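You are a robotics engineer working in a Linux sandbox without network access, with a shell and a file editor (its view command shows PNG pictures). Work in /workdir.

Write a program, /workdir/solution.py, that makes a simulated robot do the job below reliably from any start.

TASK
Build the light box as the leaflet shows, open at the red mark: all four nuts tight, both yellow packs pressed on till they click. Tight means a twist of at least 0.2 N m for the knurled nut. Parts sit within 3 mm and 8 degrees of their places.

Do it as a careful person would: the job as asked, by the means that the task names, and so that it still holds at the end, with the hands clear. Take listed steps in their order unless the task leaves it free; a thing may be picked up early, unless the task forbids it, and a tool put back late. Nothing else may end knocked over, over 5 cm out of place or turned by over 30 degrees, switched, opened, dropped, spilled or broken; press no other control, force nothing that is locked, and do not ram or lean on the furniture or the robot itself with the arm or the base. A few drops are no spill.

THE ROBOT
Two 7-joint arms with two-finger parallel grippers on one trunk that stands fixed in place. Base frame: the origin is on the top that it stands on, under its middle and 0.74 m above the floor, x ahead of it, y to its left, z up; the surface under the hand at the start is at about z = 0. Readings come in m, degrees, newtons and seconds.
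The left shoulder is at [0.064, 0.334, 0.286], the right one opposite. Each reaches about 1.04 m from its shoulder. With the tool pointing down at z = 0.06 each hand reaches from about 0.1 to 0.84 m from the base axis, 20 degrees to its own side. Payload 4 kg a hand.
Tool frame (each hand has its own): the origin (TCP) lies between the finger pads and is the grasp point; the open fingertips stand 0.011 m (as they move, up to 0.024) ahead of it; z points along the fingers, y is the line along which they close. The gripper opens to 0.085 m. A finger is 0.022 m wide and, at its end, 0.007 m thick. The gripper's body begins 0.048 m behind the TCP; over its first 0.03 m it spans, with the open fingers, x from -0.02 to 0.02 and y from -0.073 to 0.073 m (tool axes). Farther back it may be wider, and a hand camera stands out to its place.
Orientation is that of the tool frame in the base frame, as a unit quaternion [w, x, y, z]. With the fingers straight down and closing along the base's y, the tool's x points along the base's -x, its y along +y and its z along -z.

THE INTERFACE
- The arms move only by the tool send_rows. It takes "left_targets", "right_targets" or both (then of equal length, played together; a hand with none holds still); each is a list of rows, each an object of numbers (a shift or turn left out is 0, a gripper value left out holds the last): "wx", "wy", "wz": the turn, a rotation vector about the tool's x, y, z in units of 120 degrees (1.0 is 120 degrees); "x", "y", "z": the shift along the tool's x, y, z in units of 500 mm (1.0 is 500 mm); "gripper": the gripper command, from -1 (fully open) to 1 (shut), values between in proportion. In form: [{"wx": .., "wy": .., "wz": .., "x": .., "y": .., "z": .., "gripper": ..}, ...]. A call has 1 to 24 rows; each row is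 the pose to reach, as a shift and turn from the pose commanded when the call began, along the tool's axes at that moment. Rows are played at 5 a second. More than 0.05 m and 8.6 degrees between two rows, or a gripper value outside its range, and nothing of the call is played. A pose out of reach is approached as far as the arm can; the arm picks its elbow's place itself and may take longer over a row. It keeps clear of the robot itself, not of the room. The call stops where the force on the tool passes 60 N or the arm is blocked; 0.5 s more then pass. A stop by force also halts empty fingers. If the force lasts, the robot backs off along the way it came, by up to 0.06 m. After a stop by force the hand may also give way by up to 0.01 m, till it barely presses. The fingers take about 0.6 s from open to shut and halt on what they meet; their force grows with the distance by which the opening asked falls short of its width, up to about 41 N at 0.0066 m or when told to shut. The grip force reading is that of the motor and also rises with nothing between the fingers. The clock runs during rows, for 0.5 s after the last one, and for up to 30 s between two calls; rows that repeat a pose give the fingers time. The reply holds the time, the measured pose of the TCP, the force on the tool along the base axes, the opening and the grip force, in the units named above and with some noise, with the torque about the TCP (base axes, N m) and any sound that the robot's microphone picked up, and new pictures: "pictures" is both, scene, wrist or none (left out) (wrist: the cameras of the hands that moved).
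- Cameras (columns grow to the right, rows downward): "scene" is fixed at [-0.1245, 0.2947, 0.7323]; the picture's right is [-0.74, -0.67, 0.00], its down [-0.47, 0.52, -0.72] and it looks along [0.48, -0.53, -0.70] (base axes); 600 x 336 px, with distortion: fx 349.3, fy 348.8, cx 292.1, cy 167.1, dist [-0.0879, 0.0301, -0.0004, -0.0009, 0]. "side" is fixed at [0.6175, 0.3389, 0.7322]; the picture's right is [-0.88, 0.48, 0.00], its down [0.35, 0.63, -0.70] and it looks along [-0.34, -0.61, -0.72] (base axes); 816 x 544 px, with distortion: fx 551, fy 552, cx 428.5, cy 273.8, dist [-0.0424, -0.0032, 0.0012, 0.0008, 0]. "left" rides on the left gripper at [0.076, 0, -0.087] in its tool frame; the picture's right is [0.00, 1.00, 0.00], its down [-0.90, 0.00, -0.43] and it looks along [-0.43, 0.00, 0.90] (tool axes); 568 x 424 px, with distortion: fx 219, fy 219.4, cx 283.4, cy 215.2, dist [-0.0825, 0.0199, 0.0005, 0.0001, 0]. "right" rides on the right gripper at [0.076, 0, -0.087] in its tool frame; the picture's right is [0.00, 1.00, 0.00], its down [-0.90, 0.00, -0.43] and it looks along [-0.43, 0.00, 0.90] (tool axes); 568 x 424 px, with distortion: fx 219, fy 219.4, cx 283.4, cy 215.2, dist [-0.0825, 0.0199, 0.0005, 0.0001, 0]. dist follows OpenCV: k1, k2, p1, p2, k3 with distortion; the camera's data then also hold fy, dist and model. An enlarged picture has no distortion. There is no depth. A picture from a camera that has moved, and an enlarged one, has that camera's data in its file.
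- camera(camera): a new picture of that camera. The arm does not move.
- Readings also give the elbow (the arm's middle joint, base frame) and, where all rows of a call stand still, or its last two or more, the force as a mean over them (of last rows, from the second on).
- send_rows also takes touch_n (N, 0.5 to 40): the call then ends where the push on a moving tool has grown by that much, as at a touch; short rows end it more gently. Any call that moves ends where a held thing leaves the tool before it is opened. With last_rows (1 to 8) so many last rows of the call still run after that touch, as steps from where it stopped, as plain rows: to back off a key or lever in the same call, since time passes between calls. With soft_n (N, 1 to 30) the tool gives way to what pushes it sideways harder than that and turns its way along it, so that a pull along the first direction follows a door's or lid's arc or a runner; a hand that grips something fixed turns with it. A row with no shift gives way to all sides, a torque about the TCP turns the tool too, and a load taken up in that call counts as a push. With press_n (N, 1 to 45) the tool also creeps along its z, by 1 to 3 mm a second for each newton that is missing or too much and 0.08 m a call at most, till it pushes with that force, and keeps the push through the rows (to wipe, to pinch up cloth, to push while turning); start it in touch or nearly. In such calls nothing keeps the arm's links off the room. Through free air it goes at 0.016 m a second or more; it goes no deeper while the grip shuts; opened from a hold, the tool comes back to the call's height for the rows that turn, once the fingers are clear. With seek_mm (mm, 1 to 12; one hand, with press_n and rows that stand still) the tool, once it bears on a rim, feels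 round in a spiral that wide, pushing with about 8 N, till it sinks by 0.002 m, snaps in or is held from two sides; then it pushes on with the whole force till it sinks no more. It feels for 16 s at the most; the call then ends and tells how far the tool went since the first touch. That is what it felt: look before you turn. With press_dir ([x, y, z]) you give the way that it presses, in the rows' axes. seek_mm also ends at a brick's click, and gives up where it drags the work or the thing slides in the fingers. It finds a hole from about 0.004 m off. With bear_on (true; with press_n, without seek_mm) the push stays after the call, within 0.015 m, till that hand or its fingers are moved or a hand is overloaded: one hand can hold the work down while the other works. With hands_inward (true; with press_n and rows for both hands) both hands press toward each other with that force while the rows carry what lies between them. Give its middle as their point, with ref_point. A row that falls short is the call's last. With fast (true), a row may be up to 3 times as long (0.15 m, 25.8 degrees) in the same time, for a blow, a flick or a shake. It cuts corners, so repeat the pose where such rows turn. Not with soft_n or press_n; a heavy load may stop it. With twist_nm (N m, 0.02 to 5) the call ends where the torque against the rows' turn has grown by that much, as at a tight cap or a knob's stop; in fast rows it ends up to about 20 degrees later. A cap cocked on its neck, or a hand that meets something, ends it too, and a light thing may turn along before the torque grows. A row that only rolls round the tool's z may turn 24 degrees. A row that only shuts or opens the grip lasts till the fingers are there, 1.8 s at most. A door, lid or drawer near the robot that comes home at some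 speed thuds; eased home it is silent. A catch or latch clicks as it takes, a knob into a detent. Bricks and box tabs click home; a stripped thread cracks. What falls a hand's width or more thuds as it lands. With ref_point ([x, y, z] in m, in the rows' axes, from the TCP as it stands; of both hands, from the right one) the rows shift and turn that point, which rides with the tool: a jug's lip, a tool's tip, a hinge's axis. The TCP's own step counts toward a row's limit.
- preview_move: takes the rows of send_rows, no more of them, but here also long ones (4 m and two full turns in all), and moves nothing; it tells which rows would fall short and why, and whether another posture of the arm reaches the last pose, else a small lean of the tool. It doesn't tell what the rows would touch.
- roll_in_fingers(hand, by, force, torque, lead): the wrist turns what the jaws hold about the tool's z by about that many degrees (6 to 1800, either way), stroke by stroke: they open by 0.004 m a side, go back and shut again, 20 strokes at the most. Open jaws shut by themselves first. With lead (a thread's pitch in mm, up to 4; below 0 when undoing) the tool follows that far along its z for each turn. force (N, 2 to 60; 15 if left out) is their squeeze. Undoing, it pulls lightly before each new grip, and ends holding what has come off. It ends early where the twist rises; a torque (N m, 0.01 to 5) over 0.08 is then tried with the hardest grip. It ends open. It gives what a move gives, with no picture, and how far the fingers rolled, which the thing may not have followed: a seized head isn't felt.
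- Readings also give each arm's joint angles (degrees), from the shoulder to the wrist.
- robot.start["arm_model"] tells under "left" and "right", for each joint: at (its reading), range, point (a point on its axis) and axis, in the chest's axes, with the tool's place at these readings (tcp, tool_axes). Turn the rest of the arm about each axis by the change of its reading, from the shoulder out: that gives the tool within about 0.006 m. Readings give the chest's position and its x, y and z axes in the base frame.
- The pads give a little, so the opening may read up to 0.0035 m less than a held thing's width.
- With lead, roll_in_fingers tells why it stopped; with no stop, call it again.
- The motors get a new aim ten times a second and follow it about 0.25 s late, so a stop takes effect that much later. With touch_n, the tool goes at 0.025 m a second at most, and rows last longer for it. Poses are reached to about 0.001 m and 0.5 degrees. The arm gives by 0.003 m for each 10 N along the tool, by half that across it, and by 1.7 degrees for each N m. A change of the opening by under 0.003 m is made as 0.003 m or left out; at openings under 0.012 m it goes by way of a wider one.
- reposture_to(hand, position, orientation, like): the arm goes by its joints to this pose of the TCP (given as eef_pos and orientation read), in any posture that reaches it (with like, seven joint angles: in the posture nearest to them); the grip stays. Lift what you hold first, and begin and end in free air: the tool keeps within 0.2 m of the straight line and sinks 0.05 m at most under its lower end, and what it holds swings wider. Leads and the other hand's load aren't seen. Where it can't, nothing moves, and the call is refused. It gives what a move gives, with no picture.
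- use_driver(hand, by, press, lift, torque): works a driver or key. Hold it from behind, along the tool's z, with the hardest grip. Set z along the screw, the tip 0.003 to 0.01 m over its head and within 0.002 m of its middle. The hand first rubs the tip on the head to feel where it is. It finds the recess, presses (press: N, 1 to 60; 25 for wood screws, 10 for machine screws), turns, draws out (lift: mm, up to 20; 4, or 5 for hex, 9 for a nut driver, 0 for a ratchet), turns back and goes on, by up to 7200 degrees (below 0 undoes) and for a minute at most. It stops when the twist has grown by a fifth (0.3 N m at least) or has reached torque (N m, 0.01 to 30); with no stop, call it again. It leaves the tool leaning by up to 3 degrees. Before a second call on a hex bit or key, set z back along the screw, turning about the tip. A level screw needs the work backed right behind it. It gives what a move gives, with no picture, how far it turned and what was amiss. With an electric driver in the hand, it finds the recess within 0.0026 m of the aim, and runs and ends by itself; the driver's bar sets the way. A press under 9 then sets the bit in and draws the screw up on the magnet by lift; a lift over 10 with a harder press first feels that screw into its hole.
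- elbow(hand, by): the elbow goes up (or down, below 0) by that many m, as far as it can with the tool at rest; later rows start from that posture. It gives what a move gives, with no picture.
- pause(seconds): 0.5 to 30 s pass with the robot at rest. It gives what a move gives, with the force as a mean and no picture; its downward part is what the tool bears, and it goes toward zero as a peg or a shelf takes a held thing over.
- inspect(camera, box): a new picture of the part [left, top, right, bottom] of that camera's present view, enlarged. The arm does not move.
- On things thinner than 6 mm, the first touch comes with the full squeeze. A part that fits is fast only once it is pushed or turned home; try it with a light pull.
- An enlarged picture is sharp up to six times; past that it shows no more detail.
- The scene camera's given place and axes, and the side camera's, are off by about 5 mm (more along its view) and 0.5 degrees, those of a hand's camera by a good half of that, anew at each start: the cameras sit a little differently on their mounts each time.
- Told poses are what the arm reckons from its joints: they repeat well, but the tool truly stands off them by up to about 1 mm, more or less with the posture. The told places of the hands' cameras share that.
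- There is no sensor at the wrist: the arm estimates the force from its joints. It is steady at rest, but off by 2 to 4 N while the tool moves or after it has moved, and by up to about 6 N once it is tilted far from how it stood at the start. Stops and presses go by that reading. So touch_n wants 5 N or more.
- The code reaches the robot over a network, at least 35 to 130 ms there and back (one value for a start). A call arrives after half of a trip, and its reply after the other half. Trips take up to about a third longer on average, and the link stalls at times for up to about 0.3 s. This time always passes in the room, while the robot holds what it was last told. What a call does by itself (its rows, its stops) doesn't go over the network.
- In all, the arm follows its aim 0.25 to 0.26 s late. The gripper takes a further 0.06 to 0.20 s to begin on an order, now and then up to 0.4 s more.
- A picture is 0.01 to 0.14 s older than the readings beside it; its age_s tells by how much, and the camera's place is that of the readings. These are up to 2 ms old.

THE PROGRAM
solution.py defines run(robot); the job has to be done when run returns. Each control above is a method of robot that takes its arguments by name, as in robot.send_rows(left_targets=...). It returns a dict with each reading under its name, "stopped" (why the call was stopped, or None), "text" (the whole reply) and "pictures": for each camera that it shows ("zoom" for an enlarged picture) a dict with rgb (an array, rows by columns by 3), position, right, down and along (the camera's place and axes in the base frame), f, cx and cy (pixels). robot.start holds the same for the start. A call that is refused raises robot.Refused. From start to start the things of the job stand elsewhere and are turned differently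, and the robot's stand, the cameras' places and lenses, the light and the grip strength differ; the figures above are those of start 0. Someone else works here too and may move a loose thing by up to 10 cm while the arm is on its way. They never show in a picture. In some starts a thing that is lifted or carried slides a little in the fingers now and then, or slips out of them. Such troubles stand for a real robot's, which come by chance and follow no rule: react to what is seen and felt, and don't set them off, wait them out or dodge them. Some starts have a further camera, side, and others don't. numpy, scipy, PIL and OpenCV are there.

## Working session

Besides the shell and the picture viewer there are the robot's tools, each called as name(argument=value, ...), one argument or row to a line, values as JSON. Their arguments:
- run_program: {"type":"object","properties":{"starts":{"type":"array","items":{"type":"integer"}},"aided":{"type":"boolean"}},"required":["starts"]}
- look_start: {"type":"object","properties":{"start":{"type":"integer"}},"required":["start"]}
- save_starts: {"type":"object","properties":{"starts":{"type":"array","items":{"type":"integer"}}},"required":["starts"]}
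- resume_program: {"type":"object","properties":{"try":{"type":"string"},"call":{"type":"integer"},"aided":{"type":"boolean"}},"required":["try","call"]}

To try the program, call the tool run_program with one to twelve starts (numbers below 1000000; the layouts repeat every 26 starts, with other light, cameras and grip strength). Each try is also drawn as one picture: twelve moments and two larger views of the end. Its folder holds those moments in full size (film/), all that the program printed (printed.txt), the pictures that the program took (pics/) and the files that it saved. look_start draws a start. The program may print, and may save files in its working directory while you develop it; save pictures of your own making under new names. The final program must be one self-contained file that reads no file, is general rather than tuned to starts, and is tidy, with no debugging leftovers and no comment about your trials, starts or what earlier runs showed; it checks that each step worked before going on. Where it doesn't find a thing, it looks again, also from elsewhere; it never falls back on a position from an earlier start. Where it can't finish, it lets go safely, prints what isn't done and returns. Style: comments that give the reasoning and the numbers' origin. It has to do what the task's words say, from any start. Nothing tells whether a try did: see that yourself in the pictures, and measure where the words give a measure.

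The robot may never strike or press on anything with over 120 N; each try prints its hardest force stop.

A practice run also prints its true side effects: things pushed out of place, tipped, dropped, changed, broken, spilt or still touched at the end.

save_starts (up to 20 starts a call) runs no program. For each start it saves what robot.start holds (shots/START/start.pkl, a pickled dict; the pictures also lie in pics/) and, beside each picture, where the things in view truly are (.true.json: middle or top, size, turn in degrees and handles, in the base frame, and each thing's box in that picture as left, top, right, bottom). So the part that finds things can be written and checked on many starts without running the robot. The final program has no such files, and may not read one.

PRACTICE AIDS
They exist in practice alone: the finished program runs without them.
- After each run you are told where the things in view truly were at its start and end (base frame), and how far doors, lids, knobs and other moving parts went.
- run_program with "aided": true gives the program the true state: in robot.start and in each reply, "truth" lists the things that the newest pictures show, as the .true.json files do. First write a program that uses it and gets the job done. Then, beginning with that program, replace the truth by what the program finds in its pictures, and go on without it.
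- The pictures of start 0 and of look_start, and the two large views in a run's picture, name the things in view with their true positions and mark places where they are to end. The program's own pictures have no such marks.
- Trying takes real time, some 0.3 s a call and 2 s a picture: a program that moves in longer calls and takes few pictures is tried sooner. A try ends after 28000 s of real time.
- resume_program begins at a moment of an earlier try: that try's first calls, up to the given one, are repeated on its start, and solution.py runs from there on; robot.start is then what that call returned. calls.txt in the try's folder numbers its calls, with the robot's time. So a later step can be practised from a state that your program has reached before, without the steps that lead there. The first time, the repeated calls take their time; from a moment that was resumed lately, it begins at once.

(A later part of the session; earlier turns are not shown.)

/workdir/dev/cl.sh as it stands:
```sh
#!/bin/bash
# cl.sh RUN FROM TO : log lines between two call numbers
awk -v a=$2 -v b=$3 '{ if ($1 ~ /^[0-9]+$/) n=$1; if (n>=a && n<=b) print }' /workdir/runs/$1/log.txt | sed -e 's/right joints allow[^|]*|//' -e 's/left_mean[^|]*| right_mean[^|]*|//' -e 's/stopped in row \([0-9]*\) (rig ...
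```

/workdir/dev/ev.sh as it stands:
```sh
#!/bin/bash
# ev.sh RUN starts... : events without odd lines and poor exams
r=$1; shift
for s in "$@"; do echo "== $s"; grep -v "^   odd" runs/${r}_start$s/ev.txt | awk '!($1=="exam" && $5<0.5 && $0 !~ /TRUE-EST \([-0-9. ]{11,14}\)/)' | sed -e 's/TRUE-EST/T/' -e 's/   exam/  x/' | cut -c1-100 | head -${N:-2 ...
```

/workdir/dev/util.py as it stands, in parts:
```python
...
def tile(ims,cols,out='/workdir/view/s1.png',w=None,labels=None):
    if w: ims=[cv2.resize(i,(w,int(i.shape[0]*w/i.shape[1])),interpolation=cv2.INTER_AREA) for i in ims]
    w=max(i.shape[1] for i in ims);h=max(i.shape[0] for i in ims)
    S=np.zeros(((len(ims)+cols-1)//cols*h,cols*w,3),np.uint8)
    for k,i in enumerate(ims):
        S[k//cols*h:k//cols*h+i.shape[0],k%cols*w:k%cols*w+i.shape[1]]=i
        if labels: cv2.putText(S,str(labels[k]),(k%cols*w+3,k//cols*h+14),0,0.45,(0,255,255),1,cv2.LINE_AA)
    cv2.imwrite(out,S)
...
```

```bash
cd /workdir && dev/cl.sh 034_start21 930 1300 130 | grep -E "GAUGE|LOWER|TAKE|sight|PRINT|SURVEY|END|TOUCH|F \[[-0-9., ]*, 4[3-9]" | head -70; tail -5 runs/034_start21/printed.txt; ls runs/034_start21
```

```text
SURVEY base [433.7 -184.7 0.0 -87.2°] wall -0.594 mount (-1.8 3.8 -7.4 -0.3 0.1 0.1) pack[160.0 38.4 -0.2 29.8°]
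TAKE pack [160.0 38.4 -0.2 29.8°] lean 12 at (3.3 0.0 31.8) turn 0 0
  GAUGE (-0.0 0.3 0.5 -0.0 0.5 0.0)
  FIT 206 sight pic 960 q 0.81 n 352 (-0.0 -0.3 0.0 0.0 0.0 -0.1)
  FIT 207 sight pic 961 q 0.90 n 110 (-0.1 0.4 0.0 0.0 0.0 -0.5)
965 send 10 touch_n=5 t 2782.9 p 368.5 -185.0 176.0 F [-0.5, -1.2, 2.9] w 22.1 36.7 TOUCH 10 
LOWER pack True (0.4 -0.2 0.9)
975 send 1  t 2790.4 p 368.6 -184.6 175.0 F [-7.5, -5.9, 46.6] w 22.1 36.5  
PRINT pack: the pack didn't click
981 send 15 touch_n=6 t 2812.0 p 161.4 39.3 32.0 F [-0.2, 0.6, 2.1] w 22.1 36.8 TOUCH 15 
SURVEY base [434.0 -184.7 0.0 -87.3°] wall -0.594 mount (-1.8 3.8 -7.4 -0.3 0.1 0.1) pack[159.6 38.6 -0.2 29.8°]
TAKE pack [159.6 38.6 -0.2 29.8°] lean 12 at (3.3 0.0 31.8) turn 0 0
  GAUGE (-3.6 0.0 -1.1 -0.0 5.3 -0.1)
  FIT 212 sight pic 1012 q 0.77 n 359 (-0.1 -0.7 0.0 0.0 0.0 0.1)
  FIT 213 sight pic 1013 q 0.89 n 112 (0.1 0.5 0.0 0.0 0.0 -0.2)
LOWER pack True (0.2 -0.3 0.7)
1025 send 1  t 2880.9 p 368.1 -184.6 177.0 F [-6.7, -6.5, 43.6] w 22.1 36.8  
1026 send 1  t 2881.8 p 368.1 -184.6 176.9 F [-7.5, -6.9, 47.8] w 22.1 36.9  
PRINT pack: the pack didn't click
1032 send 15 touch_n=6 t 2903.3 p 161.7 39.8 31.8 F [-2.1, -0.5, 3.0] w 22.1 37.3 TOUCH 15 
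SURVEY base [433.7 -184.9 0.0 -87.3°] wall -0.594 mount (-1.8 3.8 -7.4 -0.3 0.1 0.1) pack[160.1 39.3 -0.1 30.1°]
TAKE pack [160.1 39.3 -0.1 30.1°] lean 12 at (3.3 0.0 31.8) turn 0 0
  GAUGE (-2.0 0.2 -0.9 -0.0 5.1 -0.0)
  FIT 218 sight pic 1063 q 0.82 n 358 (0.0 -0.3 0.0 0.0 0.0 -0.1)
  FIT 219 sight pic 1064 q 0.90 n 110 (-0.2 0.6 0.0 0.0 0.0 0.1)
1068 send 10 touch_n=5 t 2967.5 p 367.5 -186.8 178.5 F [-1.3, -2.6, 3.1] w 22.1 36.6 TOUCH 10 
LOWER pack True (-0.4 -0.5 1.1)
1078 send 1  t 2975.1 p 367.9 -186.9 177.8 F [-10.3, -8.5, 47.4] w 22.1 36.4  
PRINT pack: the pack didn't click
1084 send 15 touch_n=6 t 2996.9 p 160.5 38.9 32.4 F [-2.1, -2.6, 4.0] w 22.1 36.9 TOUCH 15 
SURVEY base [434.0 -184.8 0.0 -87.4°] wall -0.594 mount (-1.8 3.8 -7.4 -0.3 0.1 0.1) pack[158.9 38.5 -0.2 30.1°]
TAKE pack [158.9 38.5 -0.2 30.1°] lean 12 at (3.3 0.0 31.8) turn 0 0
  GAUGE (-0.6 0.7 0.2 -0.0 3.6 -0.1)
  FIT 224 sight pic 1115 q 0.84 n 359 (-0.2 -0.7 0.0 0.0 0.0 -0.1)
  FIT 225 sight pic 1116 q 0.92 n 110 (-0.5 0.5 0.0 0.0 0.0 0.3)
LOWER pack True (0.5 0.3 0.6)
1129 send 1  t 3068.2 p 368.8 -185.6 175.3 F [-7.0, -6.1, 45.6] w 22.1 36.6  
PRINT pack: the pack didn't click
1136 send 15 touch_n=6 t 3090.6 p 160.9 39.0 32.0 F [-0.7, -1.9, 4.6] w 22.1 36.7 TOUCH 15 
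SURVEY base [433.6 -184.8 0.0 -87.3°] wall -0.594 mount (-1.8 3.8 -7.4 -0.3 0.1 0.1) pack[158.9 38.0 -0.2 30.1°]
TAKE pack [158.9 38.0 -0.2 30.1°] lean 12 at (3.3 0.0 31.8) turn 0 0
  GAUGE (-2.7 0.1 -1.3 -0.0 4.7 -0.1)
  FIT 230 sight pic 1167 q 0.79 n 350 (-0.1 -0.1 0.0 0.0 0.0 -0.2)
  FIT 231 sight pic 1168 q 0.91 n 111 (-0.2 0.6 0.0 0.0 0.0 0.2)
1172 send 9 touch_n=5 t 3154.8 p 367.6 -185.0 178.3 F [-1.5, -2.5, 3.9] w 22.1 37.2 TOUCH 9  
LOWER pack True (-0.3 -0.5 1.2)
1181 send 1  t 3161.6 p 368.1 -184.7 177.1 F [-8.3, -9.6, 43.6] w 22.1 36.6  
1182 send 1  t 3162.4 p 368.1 -184.7 177.0 F [-9.0, -10.0, 48.0] w 22.1 36.7  
PRINT pack: the pack didn't click
END light box base (0.0 -0.0 78.0) yaw 0 tilt 0 [0.0, 0.156] 
END grooved post (-89.7 65.8 69.0) yaw 1 tilt 0 [0.014, 0.124] 
END grooved post (89.7 -64.8 69.0) yaw 0 tilt 0 [0.014, 0.124] 
END grooved post (90.5 65.4 69.0) yaw -90 tilt 180 [0.014, 0.124] 
END grooved post (-89.5 -64.4 69.0) yaw 1 tilt 0 [0.014, 0.124] 
END diffuser panel (-90.1 0.7 68.0) yaw -90 tilt 0 [0.014, 0.122] 
END diffuser panel (90.1 0.3 68.0) yaw -90 tilt 0 [0.014, 0.122] 
END backdrop panel (0.5 66.1 68.0) yaw 0 tilt 0 [0.014, 0.122] 
END sample puck (0.1 1.0 20.0) yaw -161 tilt 0 [0.008, 0.032] 
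END top rail (-90.1 0.7 128.0) yaw -91 tilt 0 [0.124, 0.132] 
END light bar (-0.4 -65.1 140.0) yaw 0 tilt 0 [0.132, 0.148] 
END top rail (91.1 0.2 128.0) yaw -90 tilt 0 [0.124, 0.132] 
END light bar (0.4 65.1 140.0) yaw 179 tilt 0 [0.132, 0.148] 
END knurled nut (-89.7 65.8 152.0) yaw -163 tilt 0 [0.144, 0.16] 
END knurled nut (90.5 65.4 152.0) yaw -84 tilt 0 [0.144, 0.16] 
END knurled nut (89.7 -64.8 152.0) yaw 89 tilt 0 [0.144, 0.16] 
left 1 calls 1184 t 3166.3 events 39
calls.txt
ck
ev.txt
exam107.pkl
exam13.pkl
exam135.pkl
exam149.pkl
exam183.pkl
exam188.pkl
exam193.pkl
exam25.pkl
exam39.pkl
exam55.pkl
exam88.pkl
film
film.png
fits
log.txt
pics
printed.txt
solution.py
views1049.pkl
views1101.pkl
views1153.pkl
views133.pkl
views16.pkl
views264.pkl
views406.pkl
views486.pkl
views606.pkl
views678.pkl
views76.pkl
views841.pkl
views946.pkl
views998.pkl
```

```bash
cd /workdir && cat dev/fits.py; python dev/fits.py runs/034_start21 173 175 176 180 182 199
```

```text
exec(open('/workdir/dev/util.py').read())
d=glob.glob(f'/workdir/runs/*{sys.argv[1]}*')[0] if not sys.argv[1].startswith('runs') else sys.argv[1]
ims=[cv2.imread(f'{d}/fits/{int(n):03d}.jpg') for n in sys.argv[2:]]
tile(ims,3 if len(ims)!=4 else 2,w=568 if len(ims)<=4 else 500)
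```

View /workdir/view/s1.png

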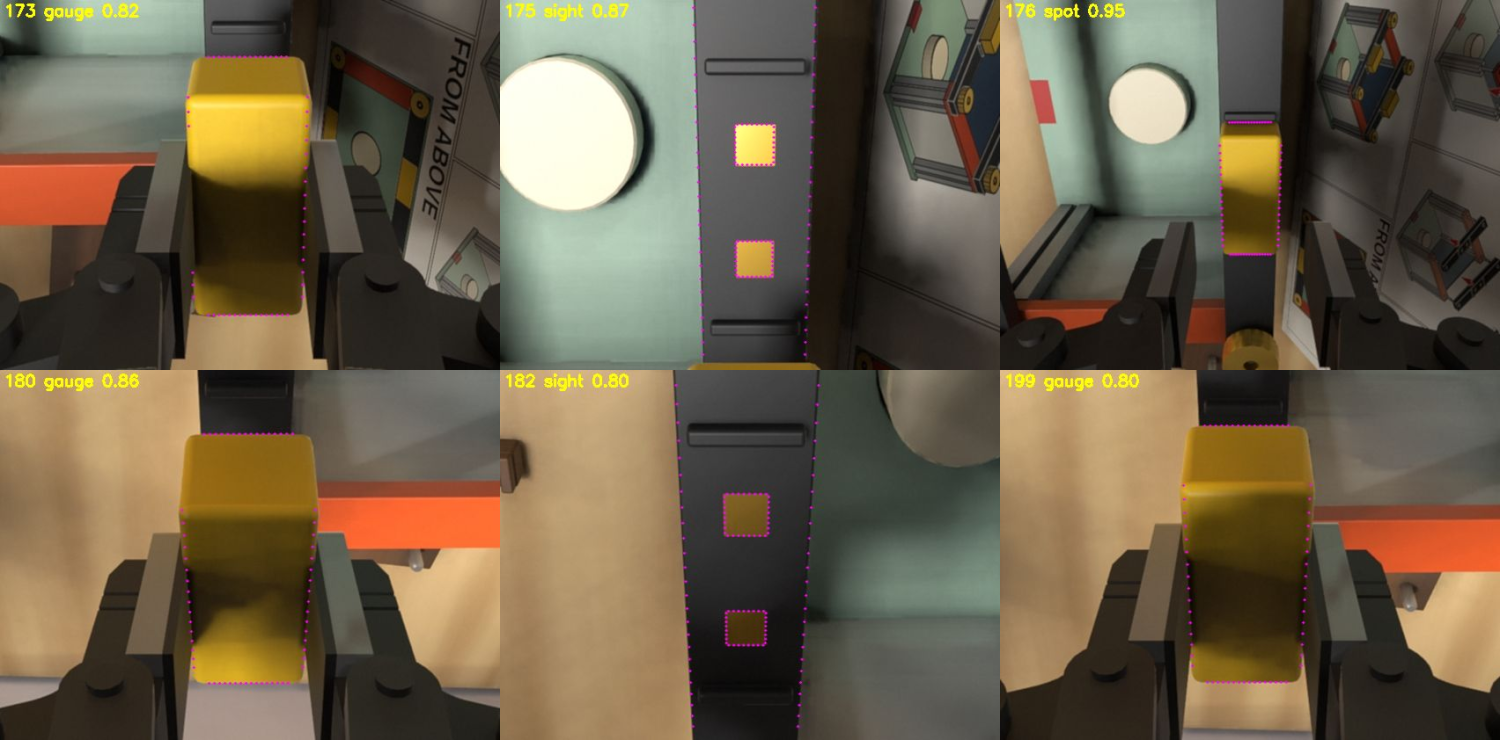

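```bash
cd /workdir && dev/cl.sh 034_start21 964 977 110; dev/cl.sh 034_start21 1118 1131 110; echo; for r in runs/03[0-4]_start*; do grep -A14 "LOWER pack True" $r/log.txt | grep -c "heard: snap" | tr '\n' ' '; done; echo; grep -h -B0 "pack didn't click" runs/0[23]*/ev.txt | wc -l; grep -l "pack didn't click" runs/0[23]*/ev.txt
```

```text
964 send 2 touch_n=8 t 2780.0 p 367.5 -185.6 182.9 F [-0.1, -2.4, 2.6] w 22.1 36.4  
965 send 10 touch_n=5 t 2782.9 p 368.5 -185.0 176.0 F [-0.5, -1.2, 2.9] w 22.1 36.7 TOUCH 10 
LOWER pack True (0.4 -0.2 0.9)
966 send 1  t 2783.6 p 368.6 -185.1 176.0 F [-2.1, -1.8, 7.7] w 22.1 37.0  
967 send 1  t 2784.4 p 368.6 -185.1 175.9 F [-2.9, -2.5, 13.2] w 22.1 36.5  
968 send 1  t 2785.1 p 368.6 -185.0 175.8 F [-3.4, -3.2, 17.1] w 22.1 36.8  
969 send 1  t 2785.9 p 368.6 -184.9 175.3 F [-4.1, -4.0, 20.1] w 22.1 36.5  
970 send 1  t 2786.6 p 368.6 -184.8 175.2 F [-4.4, -3.6, 23.4] w 22.1 36.7  
971 send 1  t 2787.4 p 368.6 -184.7 175.2 F [-3.9, -3.7, 27.0] w 22.1 36.9  
972 send 1  t 2788.2 p 368.6 -184.7 175.1 F [-4.5, -3.9, 31.5] w 22.1 37.1  
973 send 1  t 2788.9 p 368.6 -184.7 175.1 F [-6.1, -5.0, 37.4] w 22.1 37.0  
974 send 1  t 2789.7 p 368.6 -184.7 175.1 F [-6.7, -5.4, 41.8] w 22.1 36.5  
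975 send 1  t 2790.4 p 368.6 -184.6 175.0 F [-7.5, -5.9, 46.6] w 22.1 36.5  
976 send 1  t 2791.2 p 368.7 -184.7 175.1 F [-0.7, -1.6, 13.7] w 22.1 35.9  
977 send 14 touch_n=6 t 2794.5 p 368.7 -184.4 182.8 F [0.7, -2.0, 0.1] w 22.1 36.5  
PRINT pack: the pack didn't click
1118 send 2 touch_n=12 t 3057.6 p 368.3 -186.3 199.3 F [-0.1, -0.9, 1.6] w 22.1 36.5  
1119 send 2 touch_n=8 t 3058.8 p 368.3 -186.1 183.6 F [-1.0, -3.5, 2.9] w 22.1 36.8  
1120 send 10 touch_n=5 t 3061.3 p 368.9 -185.9 176.4 F [-0.5, -1.8, 6.3] w 22.1 36.7  
LOWER pack True (0.5 0.3 0.6)
1121 send 1  t 3062.1 p 368.8 -185.8 176.3 F [-1.6, -2.2, 10.9] w 22.1 36.2  
1122 send 1  t 3062.9 p 368.8 -185.7 176.2 F [-2.6, -2.5, 15.5] w 22.1 36.7  
1123 send 1  t 3063.6 p 368.8 -185.5 176.1 F [-2.8, -3.1, 19.1] w 22.1 37.4  
1124 send 1  t 3064.4 p 368.8 -185.5 175.9 F [-2.8, -2.6, 23.7] w 22.1 36.8  
1125 send 1  t 3065.1 p 368.7 -185.5 175.3 F [-3.5, -3.5, 28.5] w 22.1 36.8  
1126 send 1  t 3065.9 p 368.7 -185.5 175.3 F [-4.1, -4.1, 31.2] w 22.1 36.9  
1127 send 1  t 3066.6 p 368.8 -185.5 175.3 F [-5.5, -5.1, 35.9] w 22.1 36.2  
1128 send 1  t 3067.4 p 368.8 -185.6 175.3 F [-5.8, -5.3, 40.0] w 22.1 36.8  
1129 send 1  t 3068.2 p 368.8 -185.6 175.3 F [-7.0, -6.1, 45.6] w 22.1 36.6  
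1130 send 1  t 3068.9 p 368.8 -185.6 175.2 F [-7.9, -6.6, 50.0] w 22.1 36.5  
1131 send 1  t 3069.7 p 368.8 -185.6 175.2 F [-0.7, -0.7, 16.7] w 22.1 37.3  

0 0 0 0 0 0 0 0 1 0 0 0 0 0 0 0 0 0 0 0 0 0 0 0 0 0 0 0 2 0 0 2 2 2 0 1 0 1 2 2 
16
runs/034_start21/ev.txt
runs/034_start23/ev.txt
```

```bash
cd /workdir && for r in runs/03[0-4]_start*; do awk -v r=$r '/^TAKE/{k=$2; t=$0} /GAUGE/ && k=="pack"{g=$0; sub(/TRUE.*/,"",g); split(t,a,"lean"); print r, "lean", substr(a[2],1,4), f1, f2, g} /FIT.*gauge/{f1=f2; f2=$7} /pack didn.t click/{print "   NOCLICK"} /pack: (INJ|the part slip)/{print "   DROP"}' $r/log.txt; done | cut -c6-120
```

```text
OP
031_start7 lean  -6  0.86 0.96   GAUGE (-0.6 -0.5 0.6 0.1 0.0 0.0)
034_start12 lean  -0  0.66 0.80   GAUGE (0.4 -0.1 0.3 0.0 -0.0 -0.0)
034_start12 lean  -0  0.78 0.74   GAUGE (0.5 -0.3 0.2 0.0 -0.1 -0.3)
OP
034_start17 lean  36  0.82 0.95   GAUGE (0.4 -0.5 -0.1 0.0 0.1 0.1)
034_start17 lean  6 a 0.73 0.88   GAUGE (0.5 -0.4 0.2 -0.0 0.0 0.1)
OP
034_start18 lean  -0  0.76 0.88   GAUGE (-0.3 0.3 0.2 -0.0 0.1 -0.2)
034_start18 lean  48  0.94 0.94   GAUGE (-0.1 -0.0 0.1 -0.0 0.0 -0.0)
034_start19 lean  -0  0.74 0.94   GAUGE (0.8 -0.1 0.7 0.0 -0.0 -0.0)
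OP
034_start19 lean  12  0.92 0.77   GAUGE (0.8 0.2 -0.0 -0.0 0.1 0.1)
034_start21 lean  -0  0.48 0.82   GAUGE (-0.4 -0.1 0.5 -0.0 0.2 -0.0)
034_start21 lean  18  0.59 0.86   GAUGE (-3.3 0.1 -1.3 -0.0 3.7 -0.1)
CLICK
OP
034_start21 lean  12  0.56 0.80   GAUGE (-1.9 0.1 -0.7 -0.0 5.1 -0.0)
CLICK
034_start21 lean  12  0.61 0.83   GAUGE (-0.0 0.3 0.5 -0.0 0.5 0.0)
CLICK
034_start21 lean  12  0.45 0.80   GAUGE (-3.6 0.0 -1.1 -0.0 5.3 -0.1)
CLICK
034_start21 lean  12  0.58 0.83   GAUGE (-2.0 0.2 -0.9 -0.0 5.1 -0.0)
CLICK
034_start21 lean  12  0.53 0.89   GAUGE (-0.6 0.7 0.2 -0.0 3.6 -0.1)
CLICK
034_start21 lean  12  0.57 0.80   GAUGE (-2.7 0.1 -1.3 -0.0 4.7 -0.1)
CLICK
OP
034_start23 lean  -30 0.72 0.96   GAUGE (0.6 0.0 0.1 0.2 -0.0 0.0)
034_start23 lean  -0  0.54 0.86   GAUGE (0.2 -0.9 0.3 -0.0 0.2 -0.1)
CLICK
034_start23 lean  -0  0.71 0.85   GAUGE (-0.2 -0.6 0.6 -0.0 0.3 -0.1)
CLICK
034_start24 lean  6 a 0.59 0.85   GAUGE (-0.5 0.1 0.6 -0.0 0.4 -0.2)
034_start24 lean  18  0.73 0.94   GAUGE (1.3 0.6 0.3 -0.1 -0.1 -0.1)
034_start25 lean  -0  0.70 0.96   GAUGE (0.6 0.1 0.3 0.0 0.1 0.1)
034_start25 lean  12  0.58 0.86   GAUGE (0.4 0.2 0.3 -0.0 -0.0 -0.0)
```

```bash
cd /workdir && N=60 dev/ev.sh 034 23 | tail -42; grep -n "pack didn't click" runs/034_start23/log.txt | head -3
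```

```text
== 23
41 puck: INJECTED rise (428.7 -350.9 121.0)
  x 9 puck q 0.68 (415.5 -361.4 12.6) tilt 4 T (0.5 -0.6 -0.6) tilt 0
91 puck: the puck isn't seen in its place
  x 19 puck q 0.63 (414.1 -14.9 18.6) tilt 2 T (-0.1 -0.1 1.4) tilt 0
393 light bar: INJECTED rise (243.8 -5.7 84.3)
  x 97 light bar q 0.83 (244.6 -3.2 21.0) tilt 2 T (1.4 0.2 2.0) tilt 2
489 nut: INJECTED rise (228.3 -152.7 139.3)
  x 118 nut q 0.79 (229.0 -152.0 8.3) tilt 1 
558 nut: the part slipped out of the jaws
  x 132 nut/1 q 0.62 (116.4 -227.4 15.4) tilt 2 T (-0.4 -1.6 -2.4) tilt 90
609 nut: the part slipped out of the jaws
  x 138 nut q 0.70 (418.0 -339.6 7.0) tilt 1 T (1.0 -1.4 1.0) tilt 0
720 pack: INJECTED rise (188.6 -371.6 58.1)
  x 161 pack q 0.95 (140.7 -394.4 9.3) tilt 1 
783 pack: the jaws didn't close on the pack
  x 172 pack q 0.96 (140.8 -394.4 9.7) tilt 2 
813 pack: the jaws didn't close on the pack
  x 176 pack q 0.97 (141.0 -394.5 10.6) tilt 2 
844 pack: the jaws didn't close on the pack
  x 180 pack q 0.95 (140.9 -394.5 10.0) tilt 2 
874 pack: the jaws didn't close on the pack
  x 184 pack q 0.92 (140.8 -394.5 9.7) tilt 1 
905 pack: the jaws didn't close on the pack
  x 188 pack q 0.82 (141.2 -394.4 10.5) tilt 0 
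932 pack: reposture_to was refused: it found no way there; nothing moved
  x 190 pack q 0.97 (141.1 -394.3 10.3) tilt 2 
1002 pack: the pack didn't click
1057 pack: the pack didn't click
1155:PRINT pack: the pack didn't click
1211:PRINT pack: the pack didn't click
```

```bash
cd /workdir && dev/cl.sh 034_start23 932 1060 125 | grep -vE "repo|HUNT|ODD|PLAN" | head -120 | cut -c1-125 | awk 'NR<75'
```

```text
934 send 1  t 2746.4 p 154.3 -362.6 220.4 F [0.5, 1.6, -0.3] w 47.5 0.0  
EXAMINE [190, 191] pack/2 q 0.93 (139.1 -394.4 11.4) tilt 1 -> pack q 0.97 (141.1 -394.3 10.3) tilt 2
SURVEY base [413.7 -14.2 0.0 -85.5°] wall -0.444 mount (-3.6 -0.1 4.7 0.1 -0.3 -0.1) pack[141.1 -394.6 0.3 71.0°]
CHECKPOINT 952 STEP 17 pack
TAKE pack [141.1 -394.6 0.3 71.0°] lean 36 at (9.4 0.0 31.9) turn 0 -45
953 send 1 grip -0.89 t 2802.4 p 234.9 -325.4 225.2 F [1.5, 1.2, -1.0] w 80.4 0.0  
  FIT 192 measure pic 955 q 0.97 n 64 (-1.7 -0.7 0.0 0.0 -0.0 0.3)
956 send 1  t 2812.8 p 148.9 -389.8 220.3 F [-0.4, 1.6, 0.0] w 80.4 0.0  
957 send 8 touch_n=12 t 2819.2 p 148.7 -389.8 75.9 F [1.1, 1.9, 0.3] w 80.4 0.1  
  FIT 193 measure pic 958 q 0.83 n 64 (-0.1 -0.4 0.0 0.0 -0.0 0.7)
959 send 3 touch_n=8 t 2820.9 p 149.2 -390.5 50.9 F [1.4, 2.2, 0.8] w 80.4 0.0  
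960 send 5 touch_n=8 t 2822.5 p 149.4 -391.1 31.7 F [0.2, 0.3, -0.5] w 80.4 0.1  
961 send 1 grip 1.00 t 2824.7 p 150.4 -391.4 32.1 F [0.9, 2.0, 0.4] w 22.1 44.9  
962 send 4  t 2826.1 p 149.9 -390.2 62.1 F [0.1, 1.1, -0.8] w 22.1 44.6  
963 send 12  t 2829.3 p 149.5 -389.9 227.6 F [1.1, 0.3, -1.3] w 22.1 45.2  
965 send 9 touch_n=12 t 2840.3 p 449.8 -340.0 55.5 F [0.4, 0.8, 0.4] w 22.1 44.5  
966 send 15 touch_n=6 t 2844.0 p 449.7 -339.9 32.3 F [2.0, 1.0, 0.9] w 22.1 44.7 TOUCH 15 
967 send 1 grip 0.20 t 2845.0 p 449.6 -339.9 32.2 F [2.2, 0.8, -0.1] w 33.6 0.1  
968 send 3  t 2846.2 p 449.5 -339.9 62.2 F [0.7, 0.8, -1.1] w 33.6 0.2  
969 send 11  t 2849.1 p 449.6 -340.2 221.2 F [1.7, 0.9, -0.1] w 33.6 0.0  
RELAY pack pack inf True
TAKE pack [440.0 -340.0 0.0 -1.5°] lean -0 at (0.0 0.0 30.0) turn 0 0
970 send 1 grip 0.20 t 2850.1 p 449.7 -340.5 220.6 F [1.3, 0.8, -0.2] w 33.6 0.1  
  FIT 194 measure pic 972 q 0.97 n 64 (-8.1 0.8 0.0 0.0 0.0 -0.9)
973 send 1  t 2854.0 p 432.1 -339.5 218.7 F [2.4, 0.7, -0.2] w 33.6 0.0  
974 send 8 touch_n=12 t 2860.4 p 431.6 -339.1 74.1 F [1.2, 0.7, 0.8] w 33.6 0.0  
  FIT 195 measure pic 975 q 0.95 n 64 (-0.2 -0.9 0.0 0.0 0.0 -0.1)
976 send 3 touch_n=8 t 2862.2 p 431.2 -340.3 48.6 F [1.1, 0.4, -0.8] w 33.6 0.0  
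977 send 5 touch_n=8 t 2863.8 p 431.8 -340.1 29.7 F [1.7, 0.5, -1.2] w 33.6 0.2  
978 send 1 grip 1.00 t 2864.8 p 431.8 -340.1 29.9 F [2.1, 0.8, -0.8] w 22.1 49.5  
979 send 4  t 2866.2 p 431.7 -340.0 60.7 F [2.0, 1.0, -1.8] w 22.1 49.7  
980 send 11  t 2869.0 p 431.5 -340.0 225.3 F [1.5, 1.4, -1.3] w 22.1 49.8  
  FIT 196 gauge pic 982 q 0.54 n 54 (0.1 -0.9 -0.0 0.0 0.0 0.0)
  FIT 197 gauge pic 982 q 0.86 n 54 (-1.3 -0.8 4.3 0.0 4.1 -0.0)
  GAUGE (0.2 -0.9 0.3 -0.0 0.2 -0.1)
  FIT 198 sight pic 983 q 0.85 n 377 (0.7 -0.2 0.0 0.0 0.0 -0.3)
  FIT 199 sight pic 984 q 0.81 n 112 (-1.0 0.2 0.0 0.0 0.0 -0.1)
985 send 3  t 2874.3 p 347.0 -20.6 224.7 F [1.9, 2.0, 0.9] w 22.1 50.0  
986 send 2 touch_n=12 t 2876.0 p 347.5 -20.7 197.5 F [1.5, 0.3, -0.9] w 22.1 49.9  
987 send 3 touch_n=8 t 2877.3 p 347.3 -20.8 181.4 F [0.8, 0.0, -0.7] w 22.1 49.7  
988 send 9 touch_n=5 t 2879.7 p 347.7 -20.7 177.1 F [0.7, 1.0, -1.7] w 22.1 50.0 TOUCH 9  
LOWER pack True (-0.0 0.3 3.5)
989 send 1  t 2880.5 p 347.6 -20.6 175.3 F [0.2, 1.4, -0.8] w 22.1 50.0  
990 send 1  t 2881.3 p 347.5 -20.4 173.8 F [1.3, 0.9, 0.1] w 22.1 49.8  
991 send 1  t 2882.1 p 347.6 -20.2 173.6 F [0.9, 0.5, 3.8] w 22.1 49.9  
992 send 1  t 2882.9 p 347.7 -20.2 173.6 F [1.2, 1.7, 7.5] w 22.1 49.7  
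993 send 1  t 2883.7 p 347.9 -20.3 173.6 F [-1.6, -0.2, 13.4] w 22.1 49.2  
994 send 1  t 2884.5 p 348.0 -20.4 173.7 F [-0.9, -0.5, 15.8] w 22.1 50.0  
995 send 1  t 2885.3 p 348.2 -20.4 173.7 F [-0.4, -2.2, 18.3] w 22.1 49.3  
996 send 1  t 2886.1 p 348.2 -20.4 173.6 F [-0.7, -3.1, 23.0] w 22.1 49.2  
997 send 1  t 2886.9 p 348.2 -20.4 173.6 F [-1.5, -4.7, 26.5] w 22.1 50.0  
998 send 1  t 2887.7 p 348.2 -20.4 173.5 F [-2.7, -5.7, 31.1] w 22.1 49.9  
999 send 1  t 2888.5 p 348.2 -20.3 173.5 F [-3.6, -6.2, 35.2] w 22.1 49.6  
1000 send 1  t 2889.3 p 348.2 -20.3 173.5 F [-4.2, -7.4, 38.5] w 22.1 50.0  
1001 send 1  t 2890.1 p 348.3 -20.3 173.5 F [0.1, -3.5, 17.3] w 22.1 50.1  
1002 send 17 touch_n=6 t 2894.2 p 348.2 -20.6 182.1 F [2.2, 1.8, -1.2] w 22.1 50.3  
PRINT pack: the pack didn't click
1003 send 3  t 2895.4 p 348.6 -19.3 225.8 F [0.8, 2.1, -0.1] w 22.1 50.1  
1005 send 9 touch_n=12 t 2906.0 p 431.1 -339.9 54.1 F [1.8, 1.4, 0.5] w 22.1 49.9  
1006 send 15 touch_n=6 t 2909.7 p 431.9 -339.7 29.6 F [1.6, 0.5, 0.1] w 22.1 50.3 TOUCH 15 
1007 send 1 grip 0.20 t 2910.7 p 432.0 -339.7 29.5 F [1.9, 0.5, -0.3] w 33.6 0.1  
1008 send 3  t 2911.9 p 432.0 -340.1 60.4 F [1.6, 1.0, -1.3] w 33.6 0.1  
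1009 send 11  t 2914.7 p 432.8 -340.3 219.7 F [2.3, 0.1, -0.1] w 33.6 0.0  
SURVEY base [413.9 -14.5 0.0 -84.9°] wall -0.444 mount (-3.6 -0.1 4.7 0.1 -0.3 -0.1) pack[431.7 -340.2 0.0 -2.5°]
CHECKPOINT 1024 STEP 17 pack
TAKE pack [431.7 -340.2 0.0 -2.5°] lean -0 at (0.0 0.0 30.0) turn 0 0
1025 send 1 grip 0.20 t 2938.8 p 275.0 -308.8 350.3 F [1.4, 1.4, -0.4] w 33.6 0.0  
  FIT 200 measure pic 1027 q 0.97 n 64 (0.0 0.7 0.0 0.0 0.0 -0.1)
1028 send 1  t 2941.8 p 431.7 -338.9 219.2 F [2.0, 0.5, 0.2] w 33.6 0.1  
1029 send 8 touch_n=12 t 2948.2 p 431.5 -339.3 73.6 F [0.7, 1.0, 0.9] w 33.6 0.1  
  FIT 201 measure pic 1030 q 0.97 n 64 (0.2 -0.7 0.0 0.0 -0.0 -0.2)
1031 send 3 touch_n=8 t 2950.0 p 431.6 -340.4 49.1 F [1.6, 0.7, 0.4] w 33.6 0.1  
1032 send 5 touch_n=8 t 2951.6 p 432.0 -340.4 29.9 F [1.6, 1.1, -1.0] w 33.6 0.1  
1033 send 1 grip 1.00 t 2952.8 p 432.0 -340.4 30.0 F [1.6, 1.0, -0.6] w 22.1 49.7  
```

```bash
cd /workdir && python - <<'E'
exec(open('/workdir/dev/util.py').read())
ims=[cv2.imread(f'runs/034_start{s}/fits/{n:03d}.jpg') for s,n in ((23,195),(23,193),(23,196),(21,178),(21,197),(21,193))]
tile(ims,3,w=500)
E
```

```text
(no output)
```

View /workdir/view/s1.png

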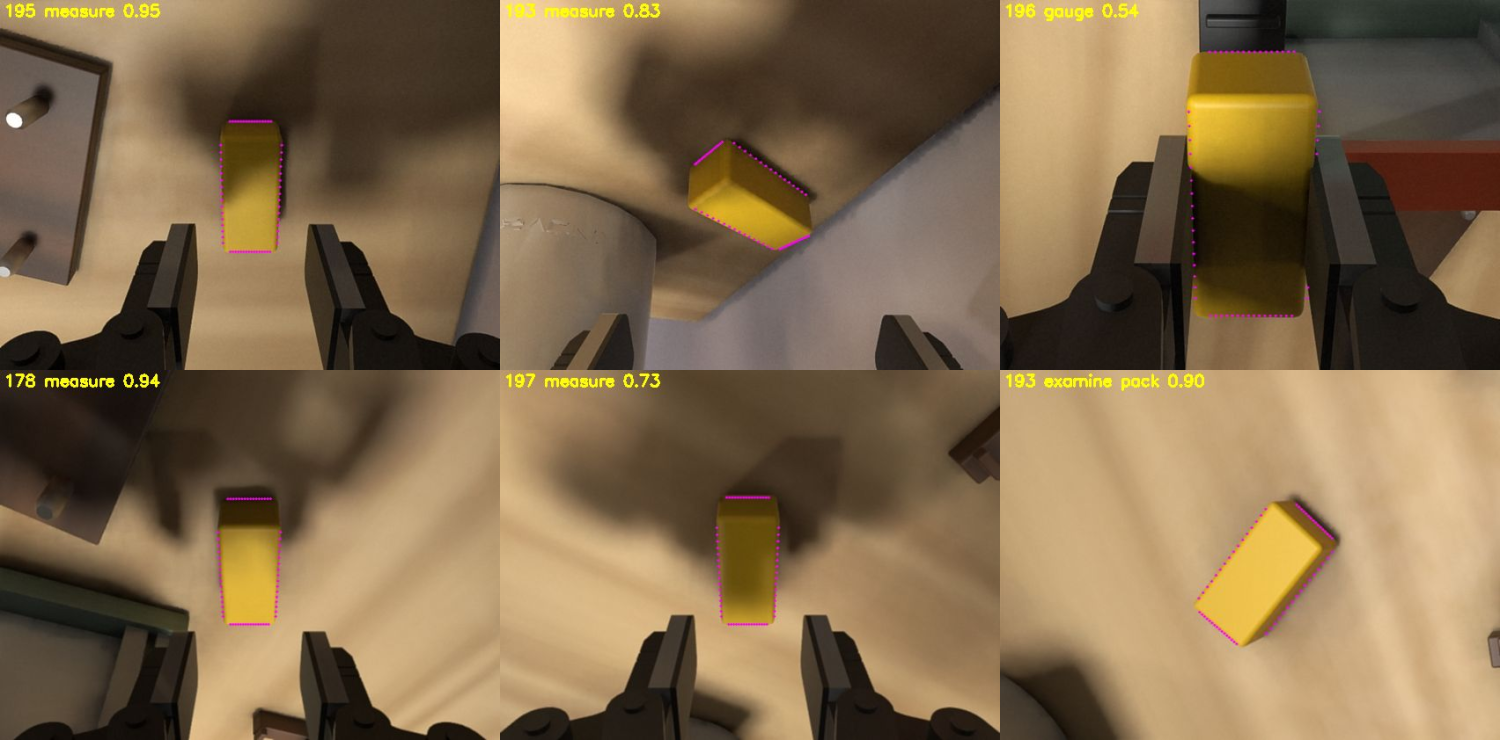

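```bash
cd /workdir && dev/cl.sh 034_start23 772 783 400 | cut -c1-420; cat dev/t_why.py dev/ck.py
```

```text
772 send 2  t 2393.4 p 471.8 -10.5 221.8 F [1.3, -0.1, -2.1] w 62.9 0.0  
  FIT 169 spot pic 773 q 0.97 n 64 (0.3 0.7 0.9 0.0 0.0 -0.2)
SPOT build pack [0.97 0.33] TRUE-EST (1.5 -0.4 -14.0) tilt 0
CHECKPOINT 773 STEP 17 pack
  PLAN pack (140.7 -394.4 9.3) cost inf
  PLAN pack (140.7 -394.4 9.3) cost 12.1
TAKE pack [140.7 -394.6 -0.7 70.9°] lean 42 at (10.7 0.0 31.2) turn 0 -30
774 send 1 grip -0.45 t 2394.9 p 471.8 -10.4 221.4 F [1.3, 0.0, -2.0] w 62.9 0.1  
775 repo 0  t 2399.9 p 148.0 -386.1 219.8 F [1.6, 1.0, -0.4] w 62.9 0.0  
  FIT 170 measure pic 776 q 0.97 n 64 (-1.9 -1.0 -0.0 0.0 -0.0 0.0)
777 send 1  t 2400.9 p 148.6 -388.4 220.1 F [1.0, -0.2, 0.7] w 62.9 0.0  
778 send 8 touch_n=12 t 2403.2 p 148.3 -388.5 177.7 F [-0.6, 1.9, 0.7] w 62.9 0.1  right hand out of reach, approached as far as the arm can: row 3 (row 3: the arm would meet the robot's body; short by 0.013 m and 0.0 degrees)
  FIT 171 measure pic 779 q 0.97 n 64 (-0.2 -0.1 0.0 -0.0 -0.0 0.6)
780 send 3 touch_n=8 t 2404.2 p 148.5 -388.6 176.7 F [-0.2, 1.1, 0.4] w 62.9 0.0  right hand out of reach, approached as far as the arm can: row 1 (row 1: the arm would meet the robot's body; short by 0.007 m and 0.0 degrees)
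781 send 5 touch_n=8 t 2405.0 p 148.5 -388.6 176.8 F [-0.3, 0.9, 0.5] w 62.9 0.0  right hand out of reach, approached as far as the arm can: row 1 (row 1: the arm would meet the robot's body; short by 0.004 m and 0.0 degrees)
782 send 1 grip 1.00 t 2406.2 p 148.5 -388.6 176.7 F [-0.1, 1.0, 0.4] w 0.0 40.3  
783 send 1 grip -0.45 t 2407.6 p 148.5 -388.6 176.6 F [-0.2, 1.0, 0.5] w 61.9 0.0  
PRINT pack: the jaws didn't close on the pack
exec(open('/workdir/dev/ck.py').read())
say=lambda *a:None
w=ck(sys.argv[1],int(sys.argv[2])); room=w.room; room.bumps=[]
for t in room.loose:
    if t.kind.before is not t.kind or t.pose[2,2]<.98:
        print(kname(t.kind),mm(t.middle),np.round(t.pose[:3,:3],2).tolist())
        k=t.kind
        for where in k.grips:
            row=[]
            for lean in (-36,-18,0,18,36):
                g=Grip(k,lean,*where); r=[]
                for turn in range(0,360,max(k.symmetry,180)):
                    low=t.gripped@rot('z',turn)@g.coming; high=raised(low,g.load)
                    way=[above(low,z) for z in np.arange(0,high[2,3]-low[2,3]+.02,.02)]
                    gap,d=room.clearance(way,g.opening,(),but=t)
                    r.append('%d%d %.0f/%.0f'%(g.fits,reachable(low) and reachable(high),gap*1e3,d*1e3))
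                row.append(','.join(r))
            print(where,*row,sep=' | ')
exec(open('/workdir/dev/util.py').read()); exec(src()); exec(open('/workdir/dev/log.py').read().replace("def say(*a): open('log.txt','a').write(","def say(*a): sys.stdout.write("))
print=_print; fit=_fit
def ck(run,n):
    class Up(pickle.Unpickler):
        def persistent_load(s,p): return KINDS[p[1]] if p[0]=='kind' else LEAFLET[p[1]] if p[0]=='step' else None
    _,d=Up(io.BytesIO(zlib.decompress(open(f'/workdir/runs/{run}/ck/{n}.pkl','rb').read()))).load()
    w=Builder.__new__(Builder); w.__dict__.update(d)
    w.room.least_gap=.002; w.furniture=getattr(w,'furniture',None)
    for c in {w.room.clutter,w.furniture}-{None}: c.gaps=c.gaps*.002
    return w
def heights(w):
    h=(w.room.clutter.gaps<=0).sum(2); im=cv2.applyColorMap(np.uint8(h*4),cv2.COLORMAP_TURBO); im[h==0]=0
    return cv2.resize(im[::-1,::-1],None,fx=3,fy=3,interpolation=0)
def views_of(f):
    d,op=pickle.load(open(f,'rb')); vs=[]
    for x in d:
        v=View.__new__(View); v.__dict__.update(x); v.rgb=np.float32(v.rgb); v._slopes={}; v.blockers=[(finger_shape(op if isinstance(op,float) else op[0]),x['hand'])]; vs.append(v)
    return vs,op
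def exam(f):
    vs,(op,wood,kn,pose,bodies,truth)=views_of(f)
    return vs,wood,Thing(KINDS[kn],pose),[(KINDS[k].shape,T) for k,T in bodies],truth
```

```bash
cd /workdir && grep -nE "TAKE|PLAN|RELAY|PRINT|SURVEY|CHECKP" runs/034_start20/log.txt | awk '/rail/' | cut -c1-220 | sed -n 1,30p; echo; grep -nE "TAKE|PLAN|RELAY|PRINT|SURVEY|CHECKP" runs/034_start16/log.txt | tail -32 | cut -c1-200 | head -24
```

```text
17:SURVEY base [403.5 -178.0 0.0 -89.0°] wall -0.594 mount (-1.1 -0.2 2.4 -0.1 0.4 0.3) post[488.2 -362.7 10.0 77.6°] post[425.8 -349.0 10.0 76.7°] post[411.1 -417.4 10.0 76.8°] post[473.5 -430.9 10.0 77.7°] backdrop[453
283:CHECKPOINT 228 STEP 8 rail
284:  PLAN rail (295.3 96.7 16.0) cost 0.5
285:  PLAN rail (240.2 86.7 16.0) cost 0.4
286:TAKE rail [240.2 86.7 12.0 99.9°] lean -0 at (0.0 0.0 24.4) turn 0 0
305:PRINT rail: INJECTED swing (355.5 -33.9 197.4)
319:SURVEY base [404.3 -177.3 0.0 -89.0°] wall -0.594 mount (-1.1 -0.2 2.4 -0.1 0.4 0.3) rail[295.3 96.7 12.0 100.1°] light bar[172.0 0.2 0.0 91.4°] light bar[230.2 -179.7 12.0 90.0°] pack[295.2 -505.6 0.0 105.8°] pack[3
320:CHECKPOINT 265 STEP 8 rail
321:  PLAN rail/1 (322.5 -55.9 11.9) cost 10.8
322:TAKE rail/1 [322.5 -56.0 -0.1 -161.8°] lean 12 at (41.9 0.0 35.4) turn 0 0
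340:RELAY rail rail 14 True
345:  PLAN rail (94.9 100.8 3.8) cost inf
346:  PLAN rail (94.9 100.8 3.8) cost inf
347:RELAY rail rail inf False
348:PRINT rail: the hand can't get at the rail
356:SURVEY base [404.1 -177.1 0.0 -89.0°] wall -0.594 mount (-1.1 -0.2 2.4 -0.1 0.4 0.3) rail[295.3 96.7 12.0 100.1°] light bar[172.0 0.2 0.0 91.4°] light bar[230.2 -179.7 12.0 90.0°] pack[295.2 -505.6 0.0 105.8°] pack[3
357:CHECKPOINT 302 STEP 8 rail
358:  PLAN rail (295.3 96.7 16.0) cost 0.5
359:  PLAN rail (94.9 100.8 3.8) cost inf
360:TAKE rail [295.3 96.7 12.0 100.1°] lean -0 at (0.0 0.0 24.4) turn 0 0
389:CHECKPOINT 326 STEP 9 rail
390:  PLAN rail (94.9 100.8 3.8) cost inf
391:  PLAN rail (94.9 100.8 3.8) cost inf
392:RELAY rail rail inf False
393:PRINT rail: the hand can't get at the rail
401:SURVEY base [404.2 -177.2 0.0 -89.0°] wall -0.594 mount (-1.1 -0.2 2.4 -0.1 0.4 0.3) light bar[172.0 0.2 0.0 91.4°] light bar[230.2 -179.7 12.0 90.0°] pack[295.2 -505.6 0.0 105.8°] pack[334.5 -375.1 0.0 105.0°] nut[1
402:CHECKPOINT 340 STEP 9 rail
403:  PLAN rail (94.9 100.8 3.8) cost inf
404:  PLAN rail (94.9 100.8 3.8) cost inf
405:RELAY rail rail inf False

1054:  PLAN nut/2 (453.0 -130.1 7.7) cost 17.4
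1055:RELAY nut/2 nut/1 14 False
1056:  PLAN nut/2 (340.0 -160.0 8.0) cost 7.4
1057:  PLAN nut/2 (360.0 -220.0 8.0) cost 9.2
1058:  PLAN nut/2 (280.0 -120.0 8.0) cost 7.1
1059:  PLAN nut/2 (360.0 -280.0 8.0) cost 7.1
1060:  PLAN nut/2 (360.0 -340.0 8.0) cost 7.0
1061:  PLAN nut/2 (140.0 -20.0 8.0) cost 6.9
1062:  PLAN nut/2 (300.0 -200.0 8.0) cost 7.2
1063:  PLAN nut/2 (280.0 -20.0 8.0) cost 8.2
1064:  PLAN nut/2 (100.0 20.0 8.0) cost inf
1065:  PLAN nut/2 (180.0 20.0 8.0) cost 6.9
1066:  PLAN nut/2 (453.0 -130.1 7.7) cost 18.2
1067:TAKE nut/2 [453.3 -130.0 -0.3 -120.0°] lean -42 at (13.6 -0.0 27.5) turn 180 180
1073:PRINT nut: the hand met something above the nut
1087:SURVEY base [403.5 -8.7 0.0 -92.3°] wall -0.444 mount (-2.3 0.8 -7.8 -0.0 0.3 0.1) pack[151.9 -389.3 0.0 11.7°] pack[446.1 -181.5 0.0 51.7°] nut/2[453.0 -130.2 -0.3 -0.0°]
1088:CHECKPOINT 877 STEP 15 nut
1089:  PLAN nut/2 (453.1 -129.9 7.7) cost 17.9
1090:RELAY nut/2 nut/1 14 False
1091:  PLAN nut/2 (360.0 -260.0 8.0) cost 6.9
1092:  PLAN nut/2 (320.0 -180.0 8.0) cost 8.1
1093:  PLAN nut/2 (280.0 -120.0 8.0) cost 6.9
1094:  PLAN nut/2 (360.0 -320.0 8.0) cost 6.9
1095:  PLAN nut/2 (140.0 -20.0 8.0) cost 6.8
```

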